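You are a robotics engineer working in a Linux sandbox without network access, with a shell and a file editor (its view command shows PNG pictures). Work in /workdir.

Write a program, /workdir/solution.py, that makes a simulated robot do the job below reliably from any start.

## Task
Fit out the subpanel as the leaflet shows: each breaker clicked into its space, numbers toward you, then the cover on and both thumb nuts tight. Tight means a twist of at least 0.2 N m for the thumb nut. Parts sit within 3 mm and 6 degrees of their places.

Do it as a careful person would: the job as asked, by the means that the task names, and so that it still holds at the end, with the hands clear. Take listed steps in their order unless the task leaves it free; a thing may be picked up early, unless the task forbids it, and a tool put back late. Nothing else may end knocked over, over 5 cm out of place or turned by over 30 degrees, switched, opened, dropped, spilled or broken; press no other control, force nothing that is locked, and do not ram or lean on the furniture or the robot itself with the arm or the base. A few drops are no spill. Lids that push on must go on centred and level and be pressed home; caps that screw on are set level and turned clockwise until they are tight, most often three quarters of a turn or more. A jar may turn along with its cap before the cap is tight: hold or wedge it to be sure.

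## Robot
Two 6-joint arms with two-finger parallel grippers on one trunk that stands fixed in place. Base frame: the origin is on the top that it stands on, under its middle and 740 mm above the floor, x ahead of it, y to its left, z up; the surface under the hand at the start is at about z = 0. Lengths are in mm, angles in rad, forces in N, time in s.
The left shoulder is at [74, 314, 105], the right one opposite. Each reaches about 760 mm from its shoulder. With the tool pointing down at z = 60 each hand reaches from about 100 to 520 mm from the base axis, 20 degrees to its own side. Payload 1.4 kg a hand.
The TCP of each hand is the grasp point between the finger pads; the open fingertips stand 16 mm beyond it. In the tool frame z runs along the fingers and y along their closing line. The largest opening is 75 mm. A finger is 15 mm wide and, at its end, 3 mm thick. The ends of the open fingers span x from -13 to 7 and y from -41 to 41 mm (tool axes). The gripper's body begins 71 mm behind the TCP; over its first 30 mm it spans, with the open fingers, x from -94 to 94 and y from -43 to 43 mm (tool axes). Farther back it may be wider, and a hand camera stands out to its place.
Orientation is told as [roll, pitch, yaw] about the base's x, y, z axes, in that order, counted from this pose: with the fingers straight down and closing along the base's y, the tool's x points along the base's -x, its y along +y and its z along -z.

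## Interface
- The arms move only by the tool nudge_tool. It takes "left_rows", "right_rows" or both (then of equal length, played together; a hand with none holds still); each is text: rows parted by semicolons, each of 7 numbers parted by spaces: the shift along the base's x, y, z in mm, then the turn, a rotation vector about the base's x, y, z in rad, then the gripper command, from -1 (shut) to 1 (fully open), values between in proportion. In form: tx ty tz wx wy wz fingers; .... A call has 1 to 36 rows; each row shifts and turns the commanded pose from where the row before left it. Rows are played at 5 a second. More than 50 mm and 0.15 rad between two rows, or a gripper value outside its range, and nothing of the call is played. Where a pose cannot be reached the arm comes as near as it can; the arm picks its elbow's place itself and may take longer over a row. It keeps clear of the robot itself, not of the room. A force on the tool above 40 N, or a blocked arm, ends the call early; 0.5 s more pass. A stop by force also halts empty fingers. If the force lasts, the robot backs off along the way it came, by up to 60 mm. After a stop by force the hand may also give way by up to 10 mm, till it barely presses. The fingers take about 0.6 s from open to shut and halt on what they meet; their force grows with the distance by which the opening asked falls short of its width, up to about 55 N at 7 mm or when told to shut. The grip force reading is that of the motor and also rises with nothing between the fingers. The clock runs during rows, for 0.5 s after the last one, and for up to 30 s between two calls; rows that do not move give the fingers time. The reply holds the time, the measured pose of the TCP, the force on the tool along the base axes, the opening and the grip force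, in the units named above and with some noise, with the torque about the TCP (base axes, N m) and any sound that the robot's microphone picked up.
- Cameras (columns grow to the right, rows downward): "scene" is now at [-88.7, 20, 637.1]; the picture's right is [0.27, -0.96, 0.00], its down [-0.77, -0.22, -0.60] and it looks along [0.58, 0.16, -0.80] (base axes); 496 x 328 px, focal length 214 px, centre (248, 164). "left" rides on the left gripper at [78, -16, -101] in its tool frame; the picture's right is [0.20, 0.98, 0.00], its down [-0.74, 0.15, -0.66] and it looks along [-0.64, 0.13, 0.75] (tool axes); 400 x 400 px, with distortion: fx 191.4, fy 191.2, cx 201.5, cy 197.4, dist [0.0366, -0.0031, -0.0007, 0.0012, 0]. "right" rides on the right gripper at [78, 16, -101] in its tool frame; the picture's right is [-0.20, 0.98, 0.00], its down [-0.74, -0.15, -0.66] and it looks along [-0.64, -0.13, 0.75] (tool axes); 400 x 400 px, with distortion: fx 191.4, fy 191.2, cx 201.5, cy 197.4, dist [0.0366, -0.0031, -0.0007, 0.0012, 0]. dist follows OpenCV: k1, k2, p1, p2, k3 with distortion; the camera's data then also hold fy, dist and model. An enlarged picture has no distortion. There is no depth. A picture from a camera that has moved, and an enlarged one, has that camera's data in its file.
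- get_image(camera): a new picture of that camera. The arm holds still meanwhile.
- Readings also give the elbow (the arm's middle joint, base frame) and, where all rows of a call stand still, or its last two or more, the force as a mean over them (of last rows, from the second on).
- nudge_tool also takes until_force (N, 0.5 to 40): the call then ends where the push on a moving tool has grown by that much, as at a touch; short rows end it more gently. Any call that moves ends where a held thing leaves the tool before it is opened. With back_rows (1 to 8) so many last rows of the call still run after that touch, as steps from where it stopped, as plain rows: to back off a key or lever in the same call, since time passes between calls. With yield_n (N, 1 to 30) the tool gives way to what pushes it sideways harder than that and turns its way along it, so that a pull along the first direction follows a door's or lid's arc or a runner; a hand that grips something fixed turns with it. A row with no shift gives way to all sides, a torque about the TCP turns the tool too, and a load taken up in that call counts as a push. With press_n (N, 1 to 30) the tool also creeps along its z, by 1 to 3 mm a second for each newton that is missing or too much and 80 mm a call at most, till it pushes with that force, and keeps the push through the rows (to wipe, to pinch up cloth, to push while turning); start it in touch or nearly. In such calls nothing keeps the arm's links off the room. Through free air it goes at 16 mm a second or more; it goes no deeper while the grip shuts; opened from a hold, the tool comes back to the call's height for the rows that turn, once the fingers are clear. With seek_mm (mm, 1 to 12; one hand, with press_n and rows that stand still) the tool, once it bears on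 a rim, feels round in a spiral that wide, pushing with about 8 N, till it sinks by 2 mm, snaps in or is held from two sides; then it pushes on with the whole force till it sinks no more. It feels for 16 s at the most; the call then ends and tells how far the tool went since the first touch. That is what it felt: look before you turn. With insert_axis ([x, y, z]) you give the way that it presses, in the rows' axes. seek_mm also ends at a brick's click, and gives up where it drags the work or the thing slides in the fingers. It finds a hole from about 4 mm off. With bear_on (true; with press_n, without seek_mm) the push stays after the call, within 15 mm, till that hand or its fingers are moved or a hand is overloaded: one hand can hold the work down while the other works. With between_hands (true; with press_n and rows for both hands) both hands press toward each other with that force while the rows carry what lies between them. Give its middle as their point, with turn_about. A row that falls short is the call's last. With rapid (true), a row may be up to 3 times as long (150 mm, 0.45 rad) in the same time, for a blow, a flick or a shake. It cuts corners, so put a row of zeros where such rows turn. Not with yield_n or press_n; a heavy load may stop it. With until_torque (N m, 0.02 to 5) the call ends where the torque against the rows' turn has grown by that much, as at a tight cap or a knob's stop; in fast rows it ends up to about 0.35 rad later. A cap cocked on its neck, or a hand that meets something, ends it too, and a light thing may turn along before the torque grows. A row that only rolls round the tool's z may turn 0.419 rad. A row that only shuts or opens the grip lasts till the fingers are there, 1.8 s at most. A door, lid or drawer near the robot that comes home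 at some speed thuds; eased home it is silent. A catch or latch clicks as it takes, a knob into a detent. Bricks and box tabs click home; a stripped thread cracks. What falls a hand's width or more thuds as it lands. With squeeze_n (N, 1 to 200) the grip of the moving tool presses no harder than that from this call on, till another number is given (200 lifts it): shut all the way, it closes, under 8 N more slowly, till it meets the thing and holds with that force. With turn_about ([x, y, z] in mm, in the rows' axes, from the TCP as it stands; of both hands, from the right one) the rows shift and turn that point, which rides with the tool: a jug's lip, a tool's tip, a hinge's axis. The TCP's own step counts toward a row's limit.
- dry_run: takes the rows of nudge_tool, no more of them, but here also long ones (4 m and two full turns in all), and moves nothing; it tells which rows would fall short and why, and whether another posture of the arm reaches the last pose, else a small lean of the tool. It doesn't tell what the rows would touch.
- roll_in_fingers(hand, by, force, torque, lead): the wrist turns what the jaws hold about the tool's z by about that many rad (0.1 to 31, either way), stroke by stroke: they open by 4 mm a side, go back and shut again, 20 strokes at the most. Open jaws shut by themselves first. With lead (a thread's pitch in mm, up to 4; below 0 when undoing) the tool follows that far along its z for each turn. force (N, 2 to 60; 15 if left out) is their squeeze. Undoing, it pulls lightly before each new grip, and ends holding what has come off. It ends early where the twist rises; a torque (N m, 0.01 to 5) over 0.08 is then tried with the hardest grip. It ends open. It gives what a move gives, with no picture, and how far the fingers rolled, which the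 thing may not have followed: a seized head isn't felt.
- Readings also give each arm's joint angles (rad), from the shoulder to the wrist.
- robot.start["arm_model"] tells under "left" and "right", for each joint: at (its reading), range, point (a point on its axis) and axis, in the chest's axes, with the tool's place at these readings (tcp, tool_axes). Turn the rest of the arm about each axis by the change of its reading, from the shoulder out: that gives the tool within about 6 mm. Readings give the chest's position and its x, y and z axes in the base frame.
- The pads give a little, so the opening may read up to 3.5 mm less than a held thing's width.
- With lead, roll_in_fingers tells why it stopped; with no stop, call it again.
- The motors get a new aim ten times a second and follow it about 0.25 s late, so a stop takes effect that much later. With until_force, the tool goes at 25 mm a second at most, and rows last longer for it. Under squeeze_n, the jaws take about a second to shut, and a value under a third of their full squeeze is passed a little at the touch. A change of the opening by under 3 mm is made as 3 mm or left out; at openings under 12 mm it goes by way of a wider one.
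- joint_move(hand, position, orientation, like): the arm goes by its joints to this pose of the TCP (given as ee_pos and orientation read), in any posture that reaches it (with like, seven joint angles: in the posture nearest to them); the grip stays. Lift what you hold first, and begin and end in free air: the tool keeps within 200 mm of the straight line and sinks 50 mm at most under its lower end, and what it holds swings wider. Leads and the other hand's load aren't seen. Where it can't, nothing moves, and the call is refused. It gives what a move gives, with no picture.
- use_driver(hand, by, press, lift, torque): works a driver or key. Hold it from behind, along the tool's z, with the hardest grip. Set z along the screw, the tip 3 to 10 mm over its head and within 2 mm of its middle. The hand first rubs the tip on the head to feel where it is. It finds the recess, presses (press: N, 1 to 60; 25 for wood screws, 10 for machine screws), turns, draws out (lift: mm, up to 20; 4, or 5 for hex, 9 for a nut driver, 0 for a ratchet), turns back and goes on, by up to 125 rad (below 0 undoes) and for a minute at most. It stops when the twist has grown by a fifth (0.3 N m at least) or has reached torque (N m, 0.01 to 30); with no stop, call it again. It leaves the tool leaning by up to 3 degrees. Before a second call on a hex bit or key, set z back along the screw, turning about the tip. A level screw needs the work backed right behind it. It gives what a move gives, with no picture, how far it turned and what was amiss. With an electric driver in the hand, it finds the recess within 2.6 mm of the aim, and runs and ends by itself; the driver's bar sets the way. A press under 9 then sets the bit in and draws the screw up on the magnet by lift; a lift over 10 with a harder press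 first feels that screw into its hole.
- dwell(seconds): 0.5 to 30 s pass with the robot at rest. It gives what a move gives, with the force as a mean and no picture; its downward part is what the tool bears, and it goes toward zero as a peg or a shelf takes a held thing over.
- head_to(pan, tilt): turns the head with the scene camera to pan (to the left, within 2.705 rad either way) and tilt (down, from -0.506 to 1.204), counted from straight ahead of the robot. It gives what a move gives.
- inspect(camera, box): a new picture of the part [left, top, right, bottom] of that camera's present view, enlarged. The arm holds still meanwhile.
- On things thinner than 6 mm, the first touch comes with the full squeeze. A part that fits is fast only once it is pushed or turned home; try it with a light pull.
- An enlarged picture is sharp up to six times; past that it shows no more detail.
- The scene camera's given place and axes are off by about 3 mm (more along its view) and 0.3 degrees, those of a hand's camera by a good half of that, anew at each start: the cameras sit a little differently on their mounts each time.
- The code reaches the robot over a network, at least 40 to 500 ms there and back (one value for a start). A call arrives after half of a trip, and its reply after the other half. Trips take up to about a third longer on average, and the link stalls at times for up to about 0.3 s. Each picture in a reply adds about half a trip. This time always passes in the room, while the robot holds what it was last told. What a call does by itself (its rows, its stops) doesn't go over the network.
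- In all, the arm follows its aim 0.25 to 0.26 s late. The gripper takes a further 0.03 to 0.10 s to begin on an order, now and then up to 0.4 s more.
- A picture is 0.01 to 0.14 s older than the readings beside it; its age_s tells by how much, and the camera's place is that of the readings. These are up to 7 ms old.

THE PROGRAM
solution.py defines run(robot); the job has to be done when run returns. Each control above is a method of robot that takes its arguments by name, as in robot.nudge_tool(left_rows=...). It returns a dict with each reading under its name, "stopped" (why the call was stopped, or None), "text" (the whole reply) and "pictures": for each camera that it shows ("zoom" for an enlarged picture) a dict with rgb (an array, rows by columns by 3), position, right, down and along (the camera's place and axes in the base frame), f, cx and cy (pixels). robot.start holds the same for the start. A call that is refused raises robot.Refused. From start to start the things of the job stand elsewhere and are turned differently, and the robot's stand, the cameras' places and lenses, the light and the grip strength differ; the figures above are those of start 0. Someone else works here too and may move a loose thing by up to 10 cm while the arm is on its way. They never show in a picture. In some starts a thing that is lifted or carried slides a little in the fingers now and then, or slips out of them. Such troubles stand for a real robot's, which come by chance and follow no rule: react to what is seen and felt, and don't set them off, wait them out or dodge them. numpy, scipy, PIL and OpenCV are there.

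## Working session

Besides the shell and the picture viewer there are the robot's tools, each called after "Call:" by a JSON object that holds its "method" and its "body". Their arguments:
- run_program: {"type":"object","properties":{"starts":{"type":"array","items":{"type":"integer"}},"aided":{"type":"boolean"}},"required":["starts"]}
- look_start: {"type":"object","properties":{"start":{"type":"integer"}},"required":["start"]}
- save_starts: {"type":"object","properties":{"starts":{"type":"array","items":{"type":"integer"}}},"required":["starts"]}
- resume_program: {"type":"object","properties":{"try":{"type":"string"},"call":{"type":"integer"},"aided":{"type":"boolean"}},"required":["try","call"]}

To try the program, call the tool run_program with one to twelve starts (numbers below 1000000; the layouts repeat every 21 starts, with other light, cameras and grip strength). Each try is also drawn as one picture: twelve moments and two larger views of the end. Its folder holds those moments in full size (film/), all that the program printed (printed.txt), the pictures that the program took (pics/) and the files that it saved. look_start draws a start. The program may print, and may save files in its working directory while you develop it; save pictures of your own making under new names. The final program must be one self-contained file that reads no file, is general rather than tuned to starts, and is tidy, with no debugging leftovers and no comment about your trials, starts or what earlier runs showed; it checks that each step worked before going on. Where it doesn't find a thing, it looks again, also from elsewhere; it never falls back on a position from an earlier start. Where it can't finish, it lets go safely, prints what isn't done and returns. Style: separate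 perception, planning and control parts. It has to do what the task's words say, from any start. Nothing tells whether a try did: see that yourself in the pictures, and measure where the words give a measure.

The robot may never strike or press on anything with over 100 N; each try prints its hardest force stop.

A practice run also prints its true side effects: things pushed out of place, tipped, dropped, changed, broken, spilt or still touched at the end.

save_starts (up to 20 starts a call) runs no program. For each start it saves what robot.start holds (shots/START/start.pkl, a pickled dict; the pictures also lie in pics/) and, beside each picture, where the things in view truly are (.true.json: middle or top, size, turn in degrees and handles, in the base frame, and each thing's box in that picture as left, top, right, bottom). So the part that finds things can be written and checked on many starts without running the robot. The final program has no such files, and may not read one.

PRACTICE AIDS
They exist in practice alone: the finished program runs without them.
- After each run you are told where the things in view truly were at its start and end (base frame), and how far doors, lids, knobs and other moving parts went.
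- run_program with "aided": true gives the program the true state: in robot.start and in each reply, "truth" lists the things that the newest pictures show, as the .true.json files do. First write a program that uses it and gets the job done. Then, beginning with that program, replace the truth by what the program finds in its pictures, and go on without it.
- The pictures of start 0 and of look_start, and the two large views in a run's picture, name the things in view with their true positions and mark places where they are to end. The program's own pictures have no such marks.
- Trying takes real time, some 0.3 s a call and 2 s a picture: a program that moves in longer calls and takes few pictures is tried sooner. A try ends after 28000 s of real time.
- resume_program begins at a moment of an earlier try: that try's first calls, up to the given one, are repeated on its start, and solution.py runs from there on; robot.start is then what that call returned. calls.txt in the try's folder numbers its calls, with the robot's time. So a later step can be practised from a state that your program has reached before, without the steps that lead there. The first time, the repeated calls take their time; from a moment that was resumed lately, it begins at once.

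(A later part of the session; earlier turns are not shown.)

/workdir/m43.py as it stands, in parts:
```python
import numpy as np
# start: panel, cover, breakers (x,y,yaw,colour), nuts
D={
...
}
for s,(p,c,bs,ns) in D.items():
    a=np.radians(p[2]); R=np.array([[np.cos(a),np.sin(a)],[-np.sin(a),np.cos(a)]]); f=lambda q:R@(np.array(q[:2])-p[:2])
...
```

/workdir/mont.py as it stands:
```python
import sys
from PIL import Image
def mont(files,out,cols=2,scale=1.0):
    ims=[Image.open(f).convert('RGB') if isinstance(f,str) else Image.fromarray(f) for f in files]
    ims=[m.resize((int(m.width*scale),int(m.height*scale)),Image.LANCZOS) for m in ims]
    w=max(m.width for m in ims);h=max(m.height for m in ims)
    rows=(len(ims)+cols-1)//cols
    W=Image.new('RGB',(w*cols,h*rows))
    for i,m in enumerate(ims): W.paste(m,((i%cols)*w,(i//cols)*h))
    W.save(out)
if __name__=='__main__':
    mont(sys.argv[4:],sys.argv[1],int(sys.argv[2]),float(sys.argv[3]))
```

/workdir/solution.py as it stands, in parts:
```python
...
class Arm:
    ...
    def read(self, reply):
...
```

Call:
{"method": "run_program", "body": {"starts": [114,115,116,117,119,122,124,127,128,153,172,193]}}

```text
start 114: the program ran to its end; ended at 1563 s after 802 calls; force stops 0; side effects: none; picture: runs/044_start114/film.png
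truly, at the start (base frame, mm): kitchen subpanel middle [404.0, 246.0, 45.0], turned -134.0 degrees; panel cover middle [773.0, 384.0, 11.0], turned -144.0 degrees; green double breaker middle [80.0, 77.0, 36.0], turned -120.0 degrees; red breaker middle [537.0, 428.0, 36.0], turned -126.0 degrees; blue breaker middle [134.0, -23.0, 36.0], turned -115.0 degrees; white breaker middle [523.0, 544.0, 36.0], turned -102.0 degrees; red breaker middle [219.0, 109.0, 36.0], turned -135.0 degrees; yellow breaker middle [678.0, 590.0, 36.0], turned -147.0 degrees; blue breaker middle [626.0, 558.0, 36.0], turned -150.0 degrees; thumb nut middle [213.0, 47.0, 8.0], turned -172.0 degrees; thumb nut middle [297.0, 55.0, 8.0], turned -166.0 degrees; subpanel leaflet middle [526.0, -45.0, 133.0], turned -142.0 degrees
truly, at the end (base frame, mm): kitchen subpanel middle [403.0, 246.0, 45.0], turned -134.0 degrees; panel cover middle [402.0, 246.0, 84.0], turned -134.0 degrees; green double breaker middle [456.0, 302.0, 62.0], turned -134.0 degrees; red breaker middle [377.0, 219.0, 62.0], turned -133.0 degrees; blue breaker middle [412.0, 256.0, 62.0], turned -133.0 degrees; white breaker middle [395.0, 237.0, 62.0], turned -134.0 degrees; red breaker middle [430.0, 274.0, 62.0], turned -133.0 degrees; yellow breaker middle [360.0, 201.0, 62.0], turned -134.0 degrees; blue breaker middle [342.0, 182.0, 62.0], turned -134.0 degrees; thumb nut middle [427.0, 373.0, 85.0], turned -79.0 degrees; thumb nut middle [395.0, 137.0, 85.0], turned 36.0 degrees; subpanel leaflet middle [526.0, -45.0, 133.0], turned -142.0 degrees
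Trouble with the blue breaker in space 8: it slipped out of the fingers.
Done.

start 115: the program ran to its end; ended at 1424 s after 750 calls; force stops 0; side effects: none; picture: runs/044_start115/film.png
truly, at the start (base frame, mm): kitchen subpanel middle [319.0, 245.0, 45.0], turned -140.0 degrees; panel cover middle [688.0, 349.0, 11.0], turned -146.0 degrees; green double breaker middle [19.0, 127.0, 36.0], turned -120.0 degrees; red breaker middle [468.0, 393.0, 36.0], turned -110.0 degrees; blue breaker middle [92.0, -62.0, 36.0], turned -140.0 degrees; white breaker middle [406.0, 511.0, 36.0], turned -136.0 degrees; red breaker middle [147.0, 79.0, 36.0], turned -154.0 degrees; yellow breaker middle [544.0, 669.0, 36.0], turned -94.0 degrees; blue breaker middle [607.0, 531.0, 36.0], turned -171.0 degrees; thumb nut middle [212.0, 16.0, 8.0], turned -114.0 degrees; thumb nut middle [179.0, -48.0, 8.0], turned -134.0 degrees; subpanel leaflet middle [454.0, 8.0, 133.0], turned -137.0 degrees
truly, at the end (base frame, mm): kitchen subpanel middle [319.0, 245.0, 45.0], turned -140.0 degrees; panel cover middle [318.0, 244.0, 85.0], turned -140.0 degrees; green double breaker middle [378.0, 294.0, 62.0], turned -140.0 degrees; red breaker middle [290.0, 221.0, 62.0], turned -139.0 degrees; blue breaker middle [329.0, 253.0, 62.0], turned -140.0 degrees; white breaker middle [309.0, 237.0, 62.0], turned -140.0 degrees; red breaker middle [348.0, 269.0, 62.0], turned -139.0 degrees; yellow breaker middle [270.0, 204.0, 62.0], turned -140.0 degrees; blue breaker middle [251.0, 188.0, 62.0], turned -140.0 degrees; thumb nut middle [357.0, 368.0, 85.0], turned 133.0 degrees; thumb nut middle [299.0, 137.0, 85.0], turned 66.0 degrees; subpanel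 leaflet middle [454.0, 8.0, 133.0], turned -137.0 degrees
Trouble with the red breaker in space 6: it slipped out of the fingers.
Trouble with the red breaker in space 6: the red is no longer where it was.
Done.

start 116: the program ran to its end; ended at 1347 s after 643 calls; force stops 0; side effects: none; picture: runs/044_start116/film.png
truly, at the start (base frame, mm): kitchen subpanel middle [360.0, 270.0, 45.0], turned -140.0 degrees; panel cover middle [784.0, 344.0, 11.0], turned -149.0 degrees; green double breaker middle [149.0, 0.0, 36.0], turned -140.0 degrees; red breaker middle [489.0, 481.0, 36.0], turned -142.0 degrees; blue breaker middle [85.0, -84.0, 36.0], turned -148.0 degrees; white breaker middle [590.0, 499.0, 36.0], turned -131.0 degrees; red breaker middle [250.0, 106.0, 36.0], turned -136.0 degrees; yellow breaker middle [602.0, 623.0, 36.0], turned -159.0 degrees; blue breaker middle [683.0, 534.0, 36.0], turned -160.0 degrees; thumb nut middle [195.0, 84.0, 8.0], turned -161.0 degrees; thumb nut middle [233.0, 50.0, 8.0], turned -119.0 degrees; subpanel leaflet middle [503.0, -38.0, 133.0], turned -155.0 degrees
truly, at the end (base frame, mm): kitchen subpanel middle [360.0, 270.0, 45.0], turned -140.0 degrees; panel cover middle [360.0, 270.0, 85.0], turned -140.0 degrees; green double breaker middle [419.0, 319.0, 62.0], turned -141.0 degrees; red breaker middle [331.0, 246.0, 62.0], turned -140.0 degrees; blue breaker middle [370.0, 278.0, 62.0], turned -140.0 degrees; white breaker middle [350.0, 262.0, 62.0], turned -139.0 degrees; red breaker middle [389.0, 295.0, 62.0], turned -140.0 degrees; yellow breaker middle [311.0, 230.0, 62.0], turned -140.0 degrees; blue breaker middle [292.0, 213.0, 62.0], turned -141.0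 degrees; thumb nut middle [398.0, 393.0, 85.0], turned 80.0 degrees; thumb nut middle [339.0, 162.0, 85.0], turned 72.0 degrees; subpanel leaflet middle [503.0, -38.0, 133.0], turned -155.0 degrees
Done.

start 117: the program ran to its end; ended at 1314 s after 732 calls; force stops 0; side effects: none; picture: runs/044_start117/film.png
truly, at the start (base frame, mm): kitchen subpanel middle [364.0, 277.0, 45.0], turned -143.0 degrees; panel cover middle [661.0, 458.0, 11.0], turned -134.0 degrees; green double breaker middle [2.0, 188.0, 36.0], turned -125.0 degrees; red breaker middle [416.0, 510.0, 36.0], turned -140.0 degrees; blue breaker middle [137.0, -31.0, 36.0], turned -141.0 degrees; white breaker middle [460.0, 595.0, 36.0], turned -102.0 degrees; red breaker middle [185.0, 168.0, 36.0], turned -131.0 degrees; yellow breaker middle [590.0, 713.0, 36.0], turned -151.0 degrees; blue breaker middle [507.0, 680.0, 36.0], turned -125.0 degrees; thumb nut middle [265.0, 63.0, 8.0], turned -161.0 degrees; thumb nut middle [43.0, 89.0, 8.0], turned -142.0 degrees; subpanel leaflet middle [534.0, 25.0, 133.0], turned -122.0 degrees
truly, at the end (base frame, mm): kitchen subpanel middle [364.0, 277.0, 45.0], turned -143.0 degrees; panel cover middle [364.0, 278.0, 85.0], turned -143.0 degrees; green double breaker middle [425.0, 322.0, 62.0], turned -144.0 degrees; red breaker middle [333.0, 254.0, 62.0], turned -144.0 degrees; blue breaker middle [374.0, 285.0, 62.0], turned -143.0 degrees; white breaker middle [354.0, 269.0, 62.0], turned -143.0 degrees; red breaker middle [394.0, 300.0, 62.0], turned -143.0 degrees; yellow breaker middle [313.0, 239.0, 62.0], turned -143.0 degrees; blue breaker middle [293.0, 224.0, 62.0], turned -144.0 degrees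; thumb nut middle [338.0, 170.0, 85.0], turned -55.0 degrees; thumb nut middle [409.0, 398.0, 85.0], turned -125.0 degrees; subpanel leaflet middle [534.0, 25.0, 133.0], turned -122.0 degrees
Trouble with the green breaker in space 1: the fingers came down on something.
Trouble with the green breaker in space 1: the fingers came down on something.
Trouble with the green breaker in space 1: the fingers came down on something.
Trouble with the green breaker in space 1: the fingers came down on something.
Trouble with the first thumb nut: the arm was stopped.
Done.

start 119: the program ran to its end; ended at 1206 s after 650 calls; force stops 0; side effects: none; picture: runs/044_start119/film.png
truly, at the start (base frame, mm): kitchen subpanel middle [345.0, -168.0, 45.0], turned -97.0 degrees; panel cover middle [482.0, 184.0, 11.0], turned -80.0 degrees; green double breaker middle [253.0, -450.0, 36.0], turned -115.0 degrees; red breaker middle [163.0, -3.0, 36.0], turned -95.0 degrees; blue breaker middle [249.0, -590.0, 36.0], turned -115.0 degrees; white breaker middle [247.0, 148.0, 36.0], turned -55.0 degrees; red breaker middle [255.0, -376.0, 36.0], turned -102.0 degrees; yellow breaker middle [170.0, 287.0, 36.0], turned -56.0 degrees; blue breaker middle [232.0, 225.0, 36.0], turned -88.0 degrees; thumb nut middle [503.0, -296.0, 8.0], turned -112.0 degrees; thumb nut middle [358.0, -408.0, 8.0], turned -79.0 degrees; subpanel leaflet middle [658.0, -355.0, 133.0], turned -98.0 degrees
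truly, at the end (base frame, mm): kitchen subpanel middle [345.0, -168.0, 45.0], turned -97.0 degrees; panel cover middle [345.0, -170.0, 84.0], turned -97.0 degrees; green double breaker middle [355.0, -93.0, 62.0], turned -97.0 degrees; red breaker middle [341.0, -206.0, 62.0], turned -97.0 degrees; blue breaker middle [347.0, -156.0, 62.0], turned -97.0 degrees; white breaker middle [344.0, -181.0, 62.0], turned -97.0 degrees; red breaker middle [350.0, -131.0, 62.0], turned -97.0 degrees; yellow breaker middle [337.0, -231.0, 62.0], turned -97.0 degrees; blue breaker middle [334.0, -257.0, 62.0], turned -98.0 degrees; thumb nut middle [404.0, -261.0, 85.0], turned -12.0 degrees; thumb nut middle [289.0, -52.0, 85.0], turned 14.0 degrees; subpanel leaflet middle [658.0, -355.0, 133.0], turned -98.0 degrees
Done.

start 122: the program ran to its end; ended at 1192 s after 623 calls; force stops 0; side effects: none; picture: runs/044_start122/film.png
truly, at the start (base frame, mm): kitchen subpanel middle [379.0, -281.0, 45.0], turned -45.0 degrees; panel cover middle [311.0, 127.0, 11.0], turned -38.0 degrees; green double breaker middle [503.0, -521.0, 36.0], turned -36.0 degrees; red breaker middle [155.0, -176.0, 36.0], turned -50.0 degrees; blue breaker middle [729.0, -447.0, 36.0], turned -63.0 degrees; white breaker middle [165.0, -49.0, 36.0], turned -45.0 degrees; red breaker middle [495.0, -425.0, 36.0], turned -44.0 degrees; yellow breaker middle [67.0, -120.0, 36.0], turned -23.0 degrees; blue breaker middle [126.0, 34.0, 36.0], turned -15.0 degrees; thumb nut middle [586.0, -283.0, 8.0], turned -11.0 degrees; thumb nut middle [540.0, -445.0, 8.0], turned -15.0 degrees; subpanel leaflet middle [671.0, -58.0, 133.0], turned -39.0 degrees
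truly, at the end (base frame, mm): kitchen subpanel middle [379.0, -281.0, 45.0], turned -45.0 degrees; panel cover middle [379.0, -283.0, 84.0], turned -45.0 degrees; green double breaker middle [325.0, -227.0, 62.0], turned -45.0 degrees; red breaker middle [352.0, -254.0, 62.0], turned -45.0 degrees; blue breaker middle [442.0, -344.0, 62.0], turned -45.0 degrees; white breaker middle [388.0, -290.0, 62.0], turned -45.0 degrees; red breaker middle [406.0, -308.0, 62.0], turned -45.0 degrees; yellow breaker middle [424.0, -326.0, 62.0], turned -46.0 degrees; blue breaker middle [370.0, -272.0, 62.0], turned -45.0 degrees; thumb nut middle [489.0, -291.0, 85.0], turned 75.0 degrees; thumb nut middle [253.0, -254.0, 85.0], turned 126.0 degrees; subpanel leaflet middle [671.0, -58.0, 133.0], turned -39.0 degrees
Trouble with the second thumb nut: the grip missed.
Trouble with the second thumb nut: the nut is no longer where it was.
Done.

start 124: the program ran to its end; ended at 1313 s after 699 calls; force stops 0; side effects: none; picture: runs/044_start124/film.png
truly, at the start (base frame, mm): kitchen subpanel middle [396.0, 217.0, 45.0], turned -136.0 degrees; panel cover middle [826.0, 289.0, 11.0], turned -131.0 degrees; green double breaker middle [162.0, 46.0, 36.0], turned -138.0 degrees; red breaker middle [623.0, 339.0, 36.0], turned -102.0 degrees; blue breaker middle [119.0, -16.0, 36.0], turned -159.0 degrees; white breaker middle [478.0, 423.0, 36.0], turned -105.0 degrees; red breaker middle [254.0, 61.0, 36.0], turned -116.0 degrees; yellow breaker middle [713.0, 528.0, 36.0], turned -137.0 degrees; blue breaker middle [684.0, 466.0, 36.0], turned -145.0 degrees; thumb nut middle [360.0, -67.0, 8.0], turned -113.0 degrees; thumb nut middle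 [321.0, 13.0, 8.0], turned -130.0 degrees; subpanel leaflet middle [617.0, -93.0, 133.0], turned -121.0 degrees
truly, at the end (base frame, mm): kitchen subpanel middle [396.0, 217.0, 45.0], turned -136.0 degrees; panel cover middle [394.0, 218.0, 84.0], turned -136.0 degrees; green double breaker middle [451.0, 270.0, 62.0], turned -137.0 degrees; red breaker middle [368.0, 191.0, 62.0], turned -136.0 degrees; blue breaker middle [405.0, 226.0, 62.0], turned -136.0 degrees; white breaker middle [386.0, 209.0, 62.0], turned -136.0 degrees; red breaker middle [423.0, 244.0, 62.0], turned -137.0 degrees; yellow breaker middle [350.0, 173.0, 62.0], turned -136.0 degrees; blue breaker middle [331.0, 156.0, 62.0], turned -137.0 degrees; thumb nut middle [383.0, 108.0, 85.0], turned 65.0 degrees; thumb nut middle [425.0, 343.0, 85.0], turned 52.0 degrees; subpanel leaflet middle [617.0, -93.0, 133.0], turned -121.0 degrees
Trouble with the white breaker in space 5: it slipped out of the fingers.
Done.

start 127: the program ran to its end; ended at 1354 s after 759 calls; force stops 0; side effects: none; picture: runs/044_start127/film.png
truly, at the start (base frame, mm): kitchen subpanel middle [355.0, 185.0, 45.0], turned -143.0 degrees; panel cover middle [787.0, 239.0, 11.0], turned -122.0 degrees; green double breaker middle [127.0, -37.0, 36.0], turned -148.0 degrees; red breaker middle [505.0, 353.0, 36.0], turned -114.0 degrees; blue breaker middle [115.0, -188.0, 36.0], turned -120.0 degrees; white breaker middle [615.0, 371.0, 36.0], turned -114.0 degrees; red breaker middle [224.0, -10.0, 36.0], turned -126.0 degrees; yellow breaker middle [712.0, 479.0, 36.0], turned -146.0 degrees; blue breaker middle [589.0, 506.0, 36.0], turned -101.0 degrees; thumb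 nut middle [416.0, -17.0, 8.0], turned -156.0 degrees; thumb nut middle [232.0, -123.0, 8.0], turned -167.0 degrees; subpanel leaflet middle [570.0, -126.0, 133.0], turned -123.0 degrees
truly, at the end (base frame, mm): kitchen subpanel middle [354.0, 185.0, 45.0], turned -143.0 degrees; panel cover middle [354.0, 184.0, 84.0], turned -142.0 degrees; green double breaker middle [415.0, 231.0, 62.0], turned -143.0 degrees; red breaker middle [324.0, 162.0, 62.0], turned -143.0 degrees; blue breaker middle [284.0, 131.0, 62.0], turned -143.0 degrees; white breaker middle [344.0, 177.0, 62.0], turned -143.0 degrees; red breaker middle [385.0, 208.0, 62.0], turned -142.0 degrees; yellow breaker middle [304.0, 146.0, 62.0], turned -142.0 degrees; blue breaker middle [364.0, 193.0, 62.0], turned -143.0 degrees; thumb nut middle [330.0, 78.0, 85.0], turned 18.0 degrees; thumb nut middle [397.0, 306.0, 85.0], turned -77.0 degrees; subpanel leaflet middle [570.0, -126.0, 133.0], turned -123.0 degrees
Trouble with the blue breaker in space 4: the arm was stopped.
Trouble with the blue breaker in space 4: the arm was stopped.
Trouble with the blue breaker in space 4: the blue is no longer where it was.
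Trouble with the cover: it slipped out of the fingers.
Done.

start 128: the simulator could not run this start; take another

start 153: the program ran to its end; ended at 1417 s after 689 calls; force stops 0; side effects: none; picture: runs/044_start153/film.png
truly, at the start (base frame, mm): kitchen subpanel middle [438.0, 165.0, 45.0], turned -137.0 degrees; panel cover middle [817.0, 321.0, 11.0], turned -140.0 degrees; green double breaker middle [94.0, 44.0, 36.0], turned -141.0 degrees; red breaker middle [570.0, 363.0, 36.0], turned -139.0 degrees; blue breaker middle [122.0, -64.0, 36.0], turned -124.0 degrees; white breaker middle [472.0, 463.0, 36.0], turned -157.0 degrees; red breaker middle [179.0, 109.0, 36.0], turned -108.0 degrees; yellow breaker middle [740.0, 546.0, 36.0], turned -119.0 degrees; blue breaker middle [638.0, 457.0, 36.0], turned -149.0 degrees; thumb nut middle [300.0, 17.0, 8.0], turned -118.0 degrees; thumb nut middle [296.0, -67.0, 8.0], turned -137.0 degrees; subpanel leaflet middle [558.0, -124.0, 133.0], turned -124.0 degrees
truly, at the end (base frame, mm): kitchen subpanel middle [438.0, 166.0, 45.0], turned -137.0 degrees; panel cover middle [436.0, 165.0, 84.0], turned -137.0 degrees; green double breaker middle [494.0, 217.0, 62.0], turned -138.0 degrees; red breaker middle [410.0, 140.0, 62.0], turned -137.0 degrees; blue breaker middle [447.0, 174.0, 62.0], turned -137.0 degrees; white breaker middle [428.0, 157.0, 62.0], turned -137.0 degrees; red breaker middle [466.0, 191.0, 62.0], turned -137.0 degrees; yellow breaker middle [391.0, 122.0, 62.0], turned -138.0 degrees; blue breaker middle [373.0, 105.0, 62.0], turned -138.0 degrees; thumb nut middle [470.0, 290.0, 85.0], turned 3.0 degrees; thumb nut middle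 [423.0, 56.0, 85.0], turned -36.0 degrees; subpanel leaflet middle [558.0, -124.0, 133.0], turned -124.0 degrees
Done.

start 172: the program ran to its end; ended at 1620 s after 817 calls; force stops 0; side effects: none; picture: runs/044_start172/film.png
truly, at the start (base frame, mm): kitchen subpanel middle [415.0, 193.0, 45.0], turned -126.0 degrees; panel cover middle [820.0, 261.0, 11.0], turned -136.0 degrees; green double breaker middle [133.0, 127.0, 36.0], turned -170.0 degrees; red breaker middle [634.0, 339.0, 36.0], turned -143.0 degrees; blue breaker middle [110.0, 14.0, 36.0], turned -127.0 degrees; white breaker middle [530.0, 449.0, 36.0], turned -120.0 degrees; red breaker middle [231.0, 34.0, 36.0], turned -114.0 degrees; yellow breaker middle [792.0, 513.0, 36.0], turned -132.0 degrees; blue breaker middle [648.0, 431.0, 36.0], turned -124.0 degrees; thumb nut middle [279.0, -18.0, 8.0], turned -144.0 degrees; thumb nut middle [189.0, -22.0, 8.0], turned -141.0 degrees; subpanel leaflet middle [594.0, -65.0, 133.0], turned -155.0 degrees
truly, at the end (base frame, mm): kitchen subpanel middle [415.0, 194.0, 45.0], turned -126.0 degrees; panel cover middle [413.0, 193.0, 84.0], turned -127.0 degrees; green double breaker middle [460.0, 255.0, 62.0], turned -126.0 degrees; red breaker middle [392.0, 163.0, 62.0], turned -126.0 degrees; blue breaker middle [422.0, 204.0, 62.0], turned -126.0 degrees; white breaker middle [407.0, 183.0, 62.0], turned -126.0 degrees; red breaker middle [437.0, 224.0, 62.0], turned -126.0 degrees; yellow breaker middle [377.0, 142.0, 62.0], turned -126.0 degrees; blue breaker middle [362.0, 122.0, 62.0], turned -126.0 degrees; thumb nut middle [421.0, 84.0, 85.0], turned 7.0 degrees; thumb nut middle [422.0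, 322.0, 85.0], turned -72.0 degrees; subpanel leaflet middle [594.0, -65.0, 133.0], turned -155.0 degrees
Trouble with the yellow breaker in space 7: it slipped out of the fingers.
Trouble with the second thumb nut: the nut is no longer where it was.
Done.

start 193: the program ran to its end; ended at 1436 s after 719 calls; force stops 0; side effects: none; picture: runs/044_start193/film.png
truly, at the start (base frame, mm): kitchen subpanel middle [415.0, 193.0, 45.0], turned -126.0 degrees; panel cover middle [820.0, 261.0, 11.0], turned -136.0 degrees; green double breaker middle [133.0, 127.0, 36.0], turned -170.0 degrees; red breaker middle [634.0, 339.0, 36.0], turned -143.0 degrees; blue breaker middle [110.0, 14.0, 36.0], turned -127.0 degrees; white breaker middle [530.0, 449.0, 36.0], turned -120.0 degrees; red breaker middle [231.0, 34.0, 36.0], turned -114.0 degrees; yellow breaker middle [792.0, 513.0, 36.0], turned -132.0 degrees; blue breaker middle [648.0, 431.0, 36.0], turned -124.0 degrees; thumb nut middle [279.0, -18.0, 8.0], turned -144.0 degrees; thumb nut middle [189.0, -22.0, 8.0], turned -141.0 degrees; subpanel leaflet middle [594.0, -65.0, 133.0], turned -155.0 degrees
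truly, at the end (base frame, mm): kitchen subpanel middle [415.0, 193.0, 45.0], turned -126.0 degrees; panel cover middle [413.0, 193.0, 85.0], turned -126.0 degrees; green double breaker middle [460.0, 255.0, 62.0], turned -127.0 degrees; red breaker middle [392.0, 163.0, 62.0], turned -126.0 degrees; blue breaker middle [422.0, 203.0, 62.0], turned -126.0 degrees; white breaker middle [407.0, 183.0, 62.0], turned -126.0 degrees; red breaker middle [437.0, 224.0, 62.0], turned -126.0 degrees; yellow breaker middle [377.0, 142.0, 62.0], turned -126.0 degrees; blue breaker middle [362.0, 122.0, 62.0], turned -126.0 degrees; thumb nut middle [421.0, 83.0, 85.0], turned 11.0 degrees; thumb nut middle [422.0, 322.0, 85.0], turned 104.0 degrees; subpanel leaflet middle [594.0, -65.0, 133.0], turned -155.0 degrees
Done.
```

```bash
cd /workdir; cmp solution.py final_043.py && cmp solution.py runs/044_start193/solution.py && echo same
python3 - <<'EOF'
import re
s=open('/workdir/m43.py').read()
new='''D={
114:((403,246,-134),(402,246,-134),[(456,302,-134,'g'),(377,219,-133,'r'),(412,256,-133,'b'),(395,237,-134,'w'),(430,274,-133,'r'),(360,201,-134,'y'),(342,182,-134,'b')],[(427,373),(395,137)]),
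115:((319,245,-140),(318,244,-140),[(378,294,-140,'g'),(290,221,-139,'r'),(329,253,-140,'b'),(309,237,-140,'w'),(348,269,-139,'r'),(270,204,-140,'y'),(251,188,-140,'b')],[(357,368),(299,137)]),
116:((360,270,-140),(360,270,-140),[(419,319,-141,'g'),(331,246,-140,'r'),(370,278,-140,'b'),(350,262,-139,'w'),(389,295,-140,'r'),(311,230,-140,'y'),(292,213,-141,'b')],[(398,393),(339,162)]),
117:((364,277,-143),(364,278,-143),[(425,322,-144,'g'),(333,254,-144,'r'),(374,285,-143,'b'),(354,269,-143,'w'),(394,300,-143,'r'),(313,239,-143,'y'),(293,224,-144,'b')],[(338,170),(409,398)]),
119:((345,-168,-97),(345,-170,-97),[(355,-93,-97,'g'),(341,-206,-97,'r'),(347,-156,-97,'b'),(344,-181,-97,'w'),(350,-131,-97,'r'),(337,-231,-97,'y'),(334,-257,-98,'b')],[(404,-261),(289,-52)]),
122:((379,-281,-45),(379,-283,-45),[(325,-227,-45,'g'),(352,-254,-45,'r'),(442,-344,-45,'b'),(388,-290,-45,'w'),(406,-308,-45,'r'),(424,-326,-46,'y'),(370,-272,-45,'b')],[(489,-291),(253,-254)]),
124:((396,217,-136),(394,218,-136),[(451,270,-137,'g'),(368,191,-136,'r'),(405,226,-136,'b'),(386,209,-136,'w'),(423,244,-137,'r'),(350,173,-136,'y'),(331,156,-137,'b')],[(383,108),(425,343)]),
127:((354,185,-143),(354,184,-142),[(415,231,-143,'g'),(324,162,-143,'r'),(284,131,-143,'b'),(344,177,-143,'w'),(385,208,-142,'r'),(304,146,-142,'y'),(364,193,-143,'b')],[(330,78),(397,306)]),
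153:((438,166,-137),(436,165,-137),[(494,217,-138,'g'),(410,140,-137,'r'),(447,174,-137,'b'),(428,157,-137,'w'),(466,191,-137,'r'),(391,122,-138,'y'),(373,105,-138,'b')],[(470,290),(423,56)]),
172:((415,194,-126),(413,193,-127),[(460,255,-126,'g'),(392,163,-126,'r'),(422,204,-126,'b'),(407,183,-126,'w'),(437,224,-126,'r'),(377,142,-126,'y'),(362,122,-126,'b')],[(421,84),(422,322)]),
193:((415,193,-126),(413,193,-126),[(460,255,-127,'g'),(392,163,-126,'r'),(422,203,-126,'b'),(407,183,-126,'w'),(437,224,-126,'r'),(377,142,-126,'y'),(362,122,-126,'b')],[(421,83),(422,322)]),
}
'''
exec('import numpy as np\n'+new+s[s.index('for s,(p,c'):])
EOF
echo; echo "file reads / leftovers:"; grep -n -i "open(\|pickle\|truth\|#D\b\|trial\|debug\|start [0-9]\|run [0-9]\|TODO" solution.py; echo "comments:"; grep -n "# " solution.py | grep -v "# ===" | cut -c1-150; python3 mont.py m.png 4 1 $(for s in 114 115 116 117 119 122 124 127 153 172 193; do ls runs/044_start$s/pics/*.png | tail -1; done)
```

```text
same
114 grbwryb breakers 1.3 mm 1 deg cover [ 0.7 -0.7] 1.0 nuts 1.0
115 grbwryb breakers 0.6 mm 1 deg cover [1.4 0.1] 1.4 nuts 0.3
116 grbwryb breakers 0.9 mm 1 deg cover [0. 0.] 0.0 nuts 0.9
117 grbwryb breakers 0.9 mm 1 deg cover [-0.6 -0.8] 1.0 nuts 0.9
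119 grbwryb breakers 1.0 mm 1 deg cover [2.  0.2] 2.0 nuts 0.4
122 grbwryb breakers 0.2 mm 1 deg cover [ 1.4 -1.4] 2.0 nuts 0.7
124 grbwryb breakers 1.3 mm 1 deg cover [ 0.7 -2.1] 2.2 nuts 0.6
127 grbwryb breakers 1.1 mm 1 deg cover [0.6 0.8] 1.0 nuts 1.8
153 grbwryb breakers 1.0 mm 1 deg cover [ 2.1 -0.6] 2.2 nuts 1.1
172 grbwryb breakers 0.9 mm 0 deg cover [ 2. -1.] 2.2 nuts 0.7
193 grbwryb breakers 1.2 mm 1 deg cover [ 1.2 -1.6] 2.0 nuts 0.7

file reads / leftovers:
comments:
25:# Geometry
244:# Models
252:# Heights count from the table, those of a breaker from its own foot.
340:# Each kind of thing as the cameras see it, and as the arm has to keep clear of it.
363:# The ways in which a thing lies on the table, and those in which it may be let go; the more upright, the earlier.
400:# Perception
651:# Each colour's shares of red and green, their spread, and its brightness.
656:# The colours that give each kind of thing away, their height over the table, and the size of their patch.
1201:# Planning
1204:# Places on the fingers in the tool frame: their tip's corners and the pads' middle.
1207:# Beyond this distance from the arm's foot, the fingertips don't get behind a thing.
1209:# How a sweep may turn out: by how much the edge ends short, its friction, and the spread of the thing's weight.
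1211:# About how far the arm's parts go for a radian of each joint, and the outer sides of the fully open fingers.
1759:# Control
1769:    # For each joint: how far friction holds it behind its command, its play, and its stiffness in N mm / rad.
1778:        self.errors = np.zeros(12)  # offsets of the six joints, of the base and of the tool
1977:# The leaflet's plan: each breaker's colour and the middle of its space or spaces.
```

View /workdir/runs/044_start172/film.png

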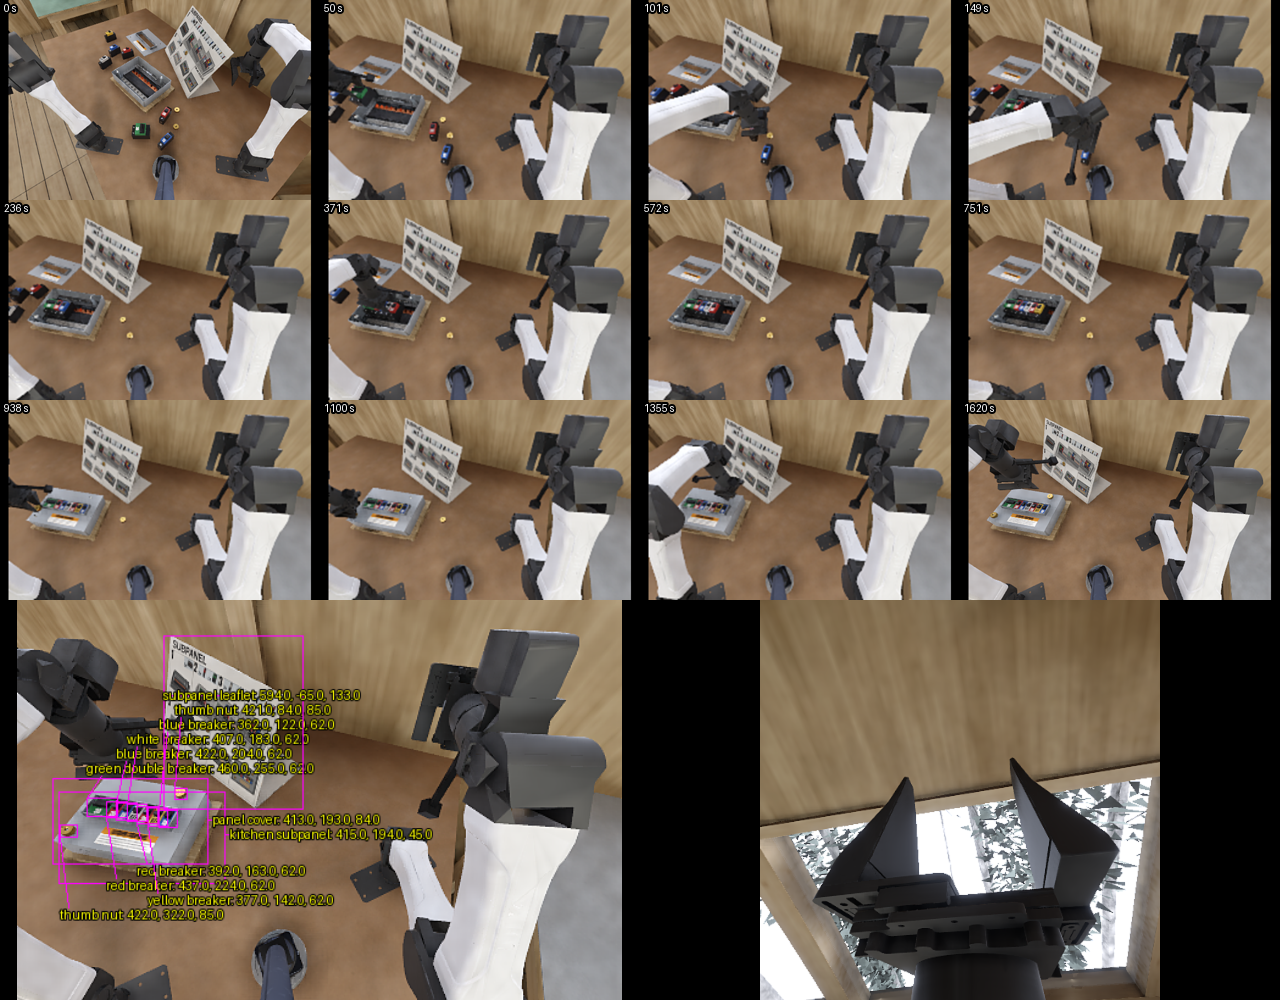

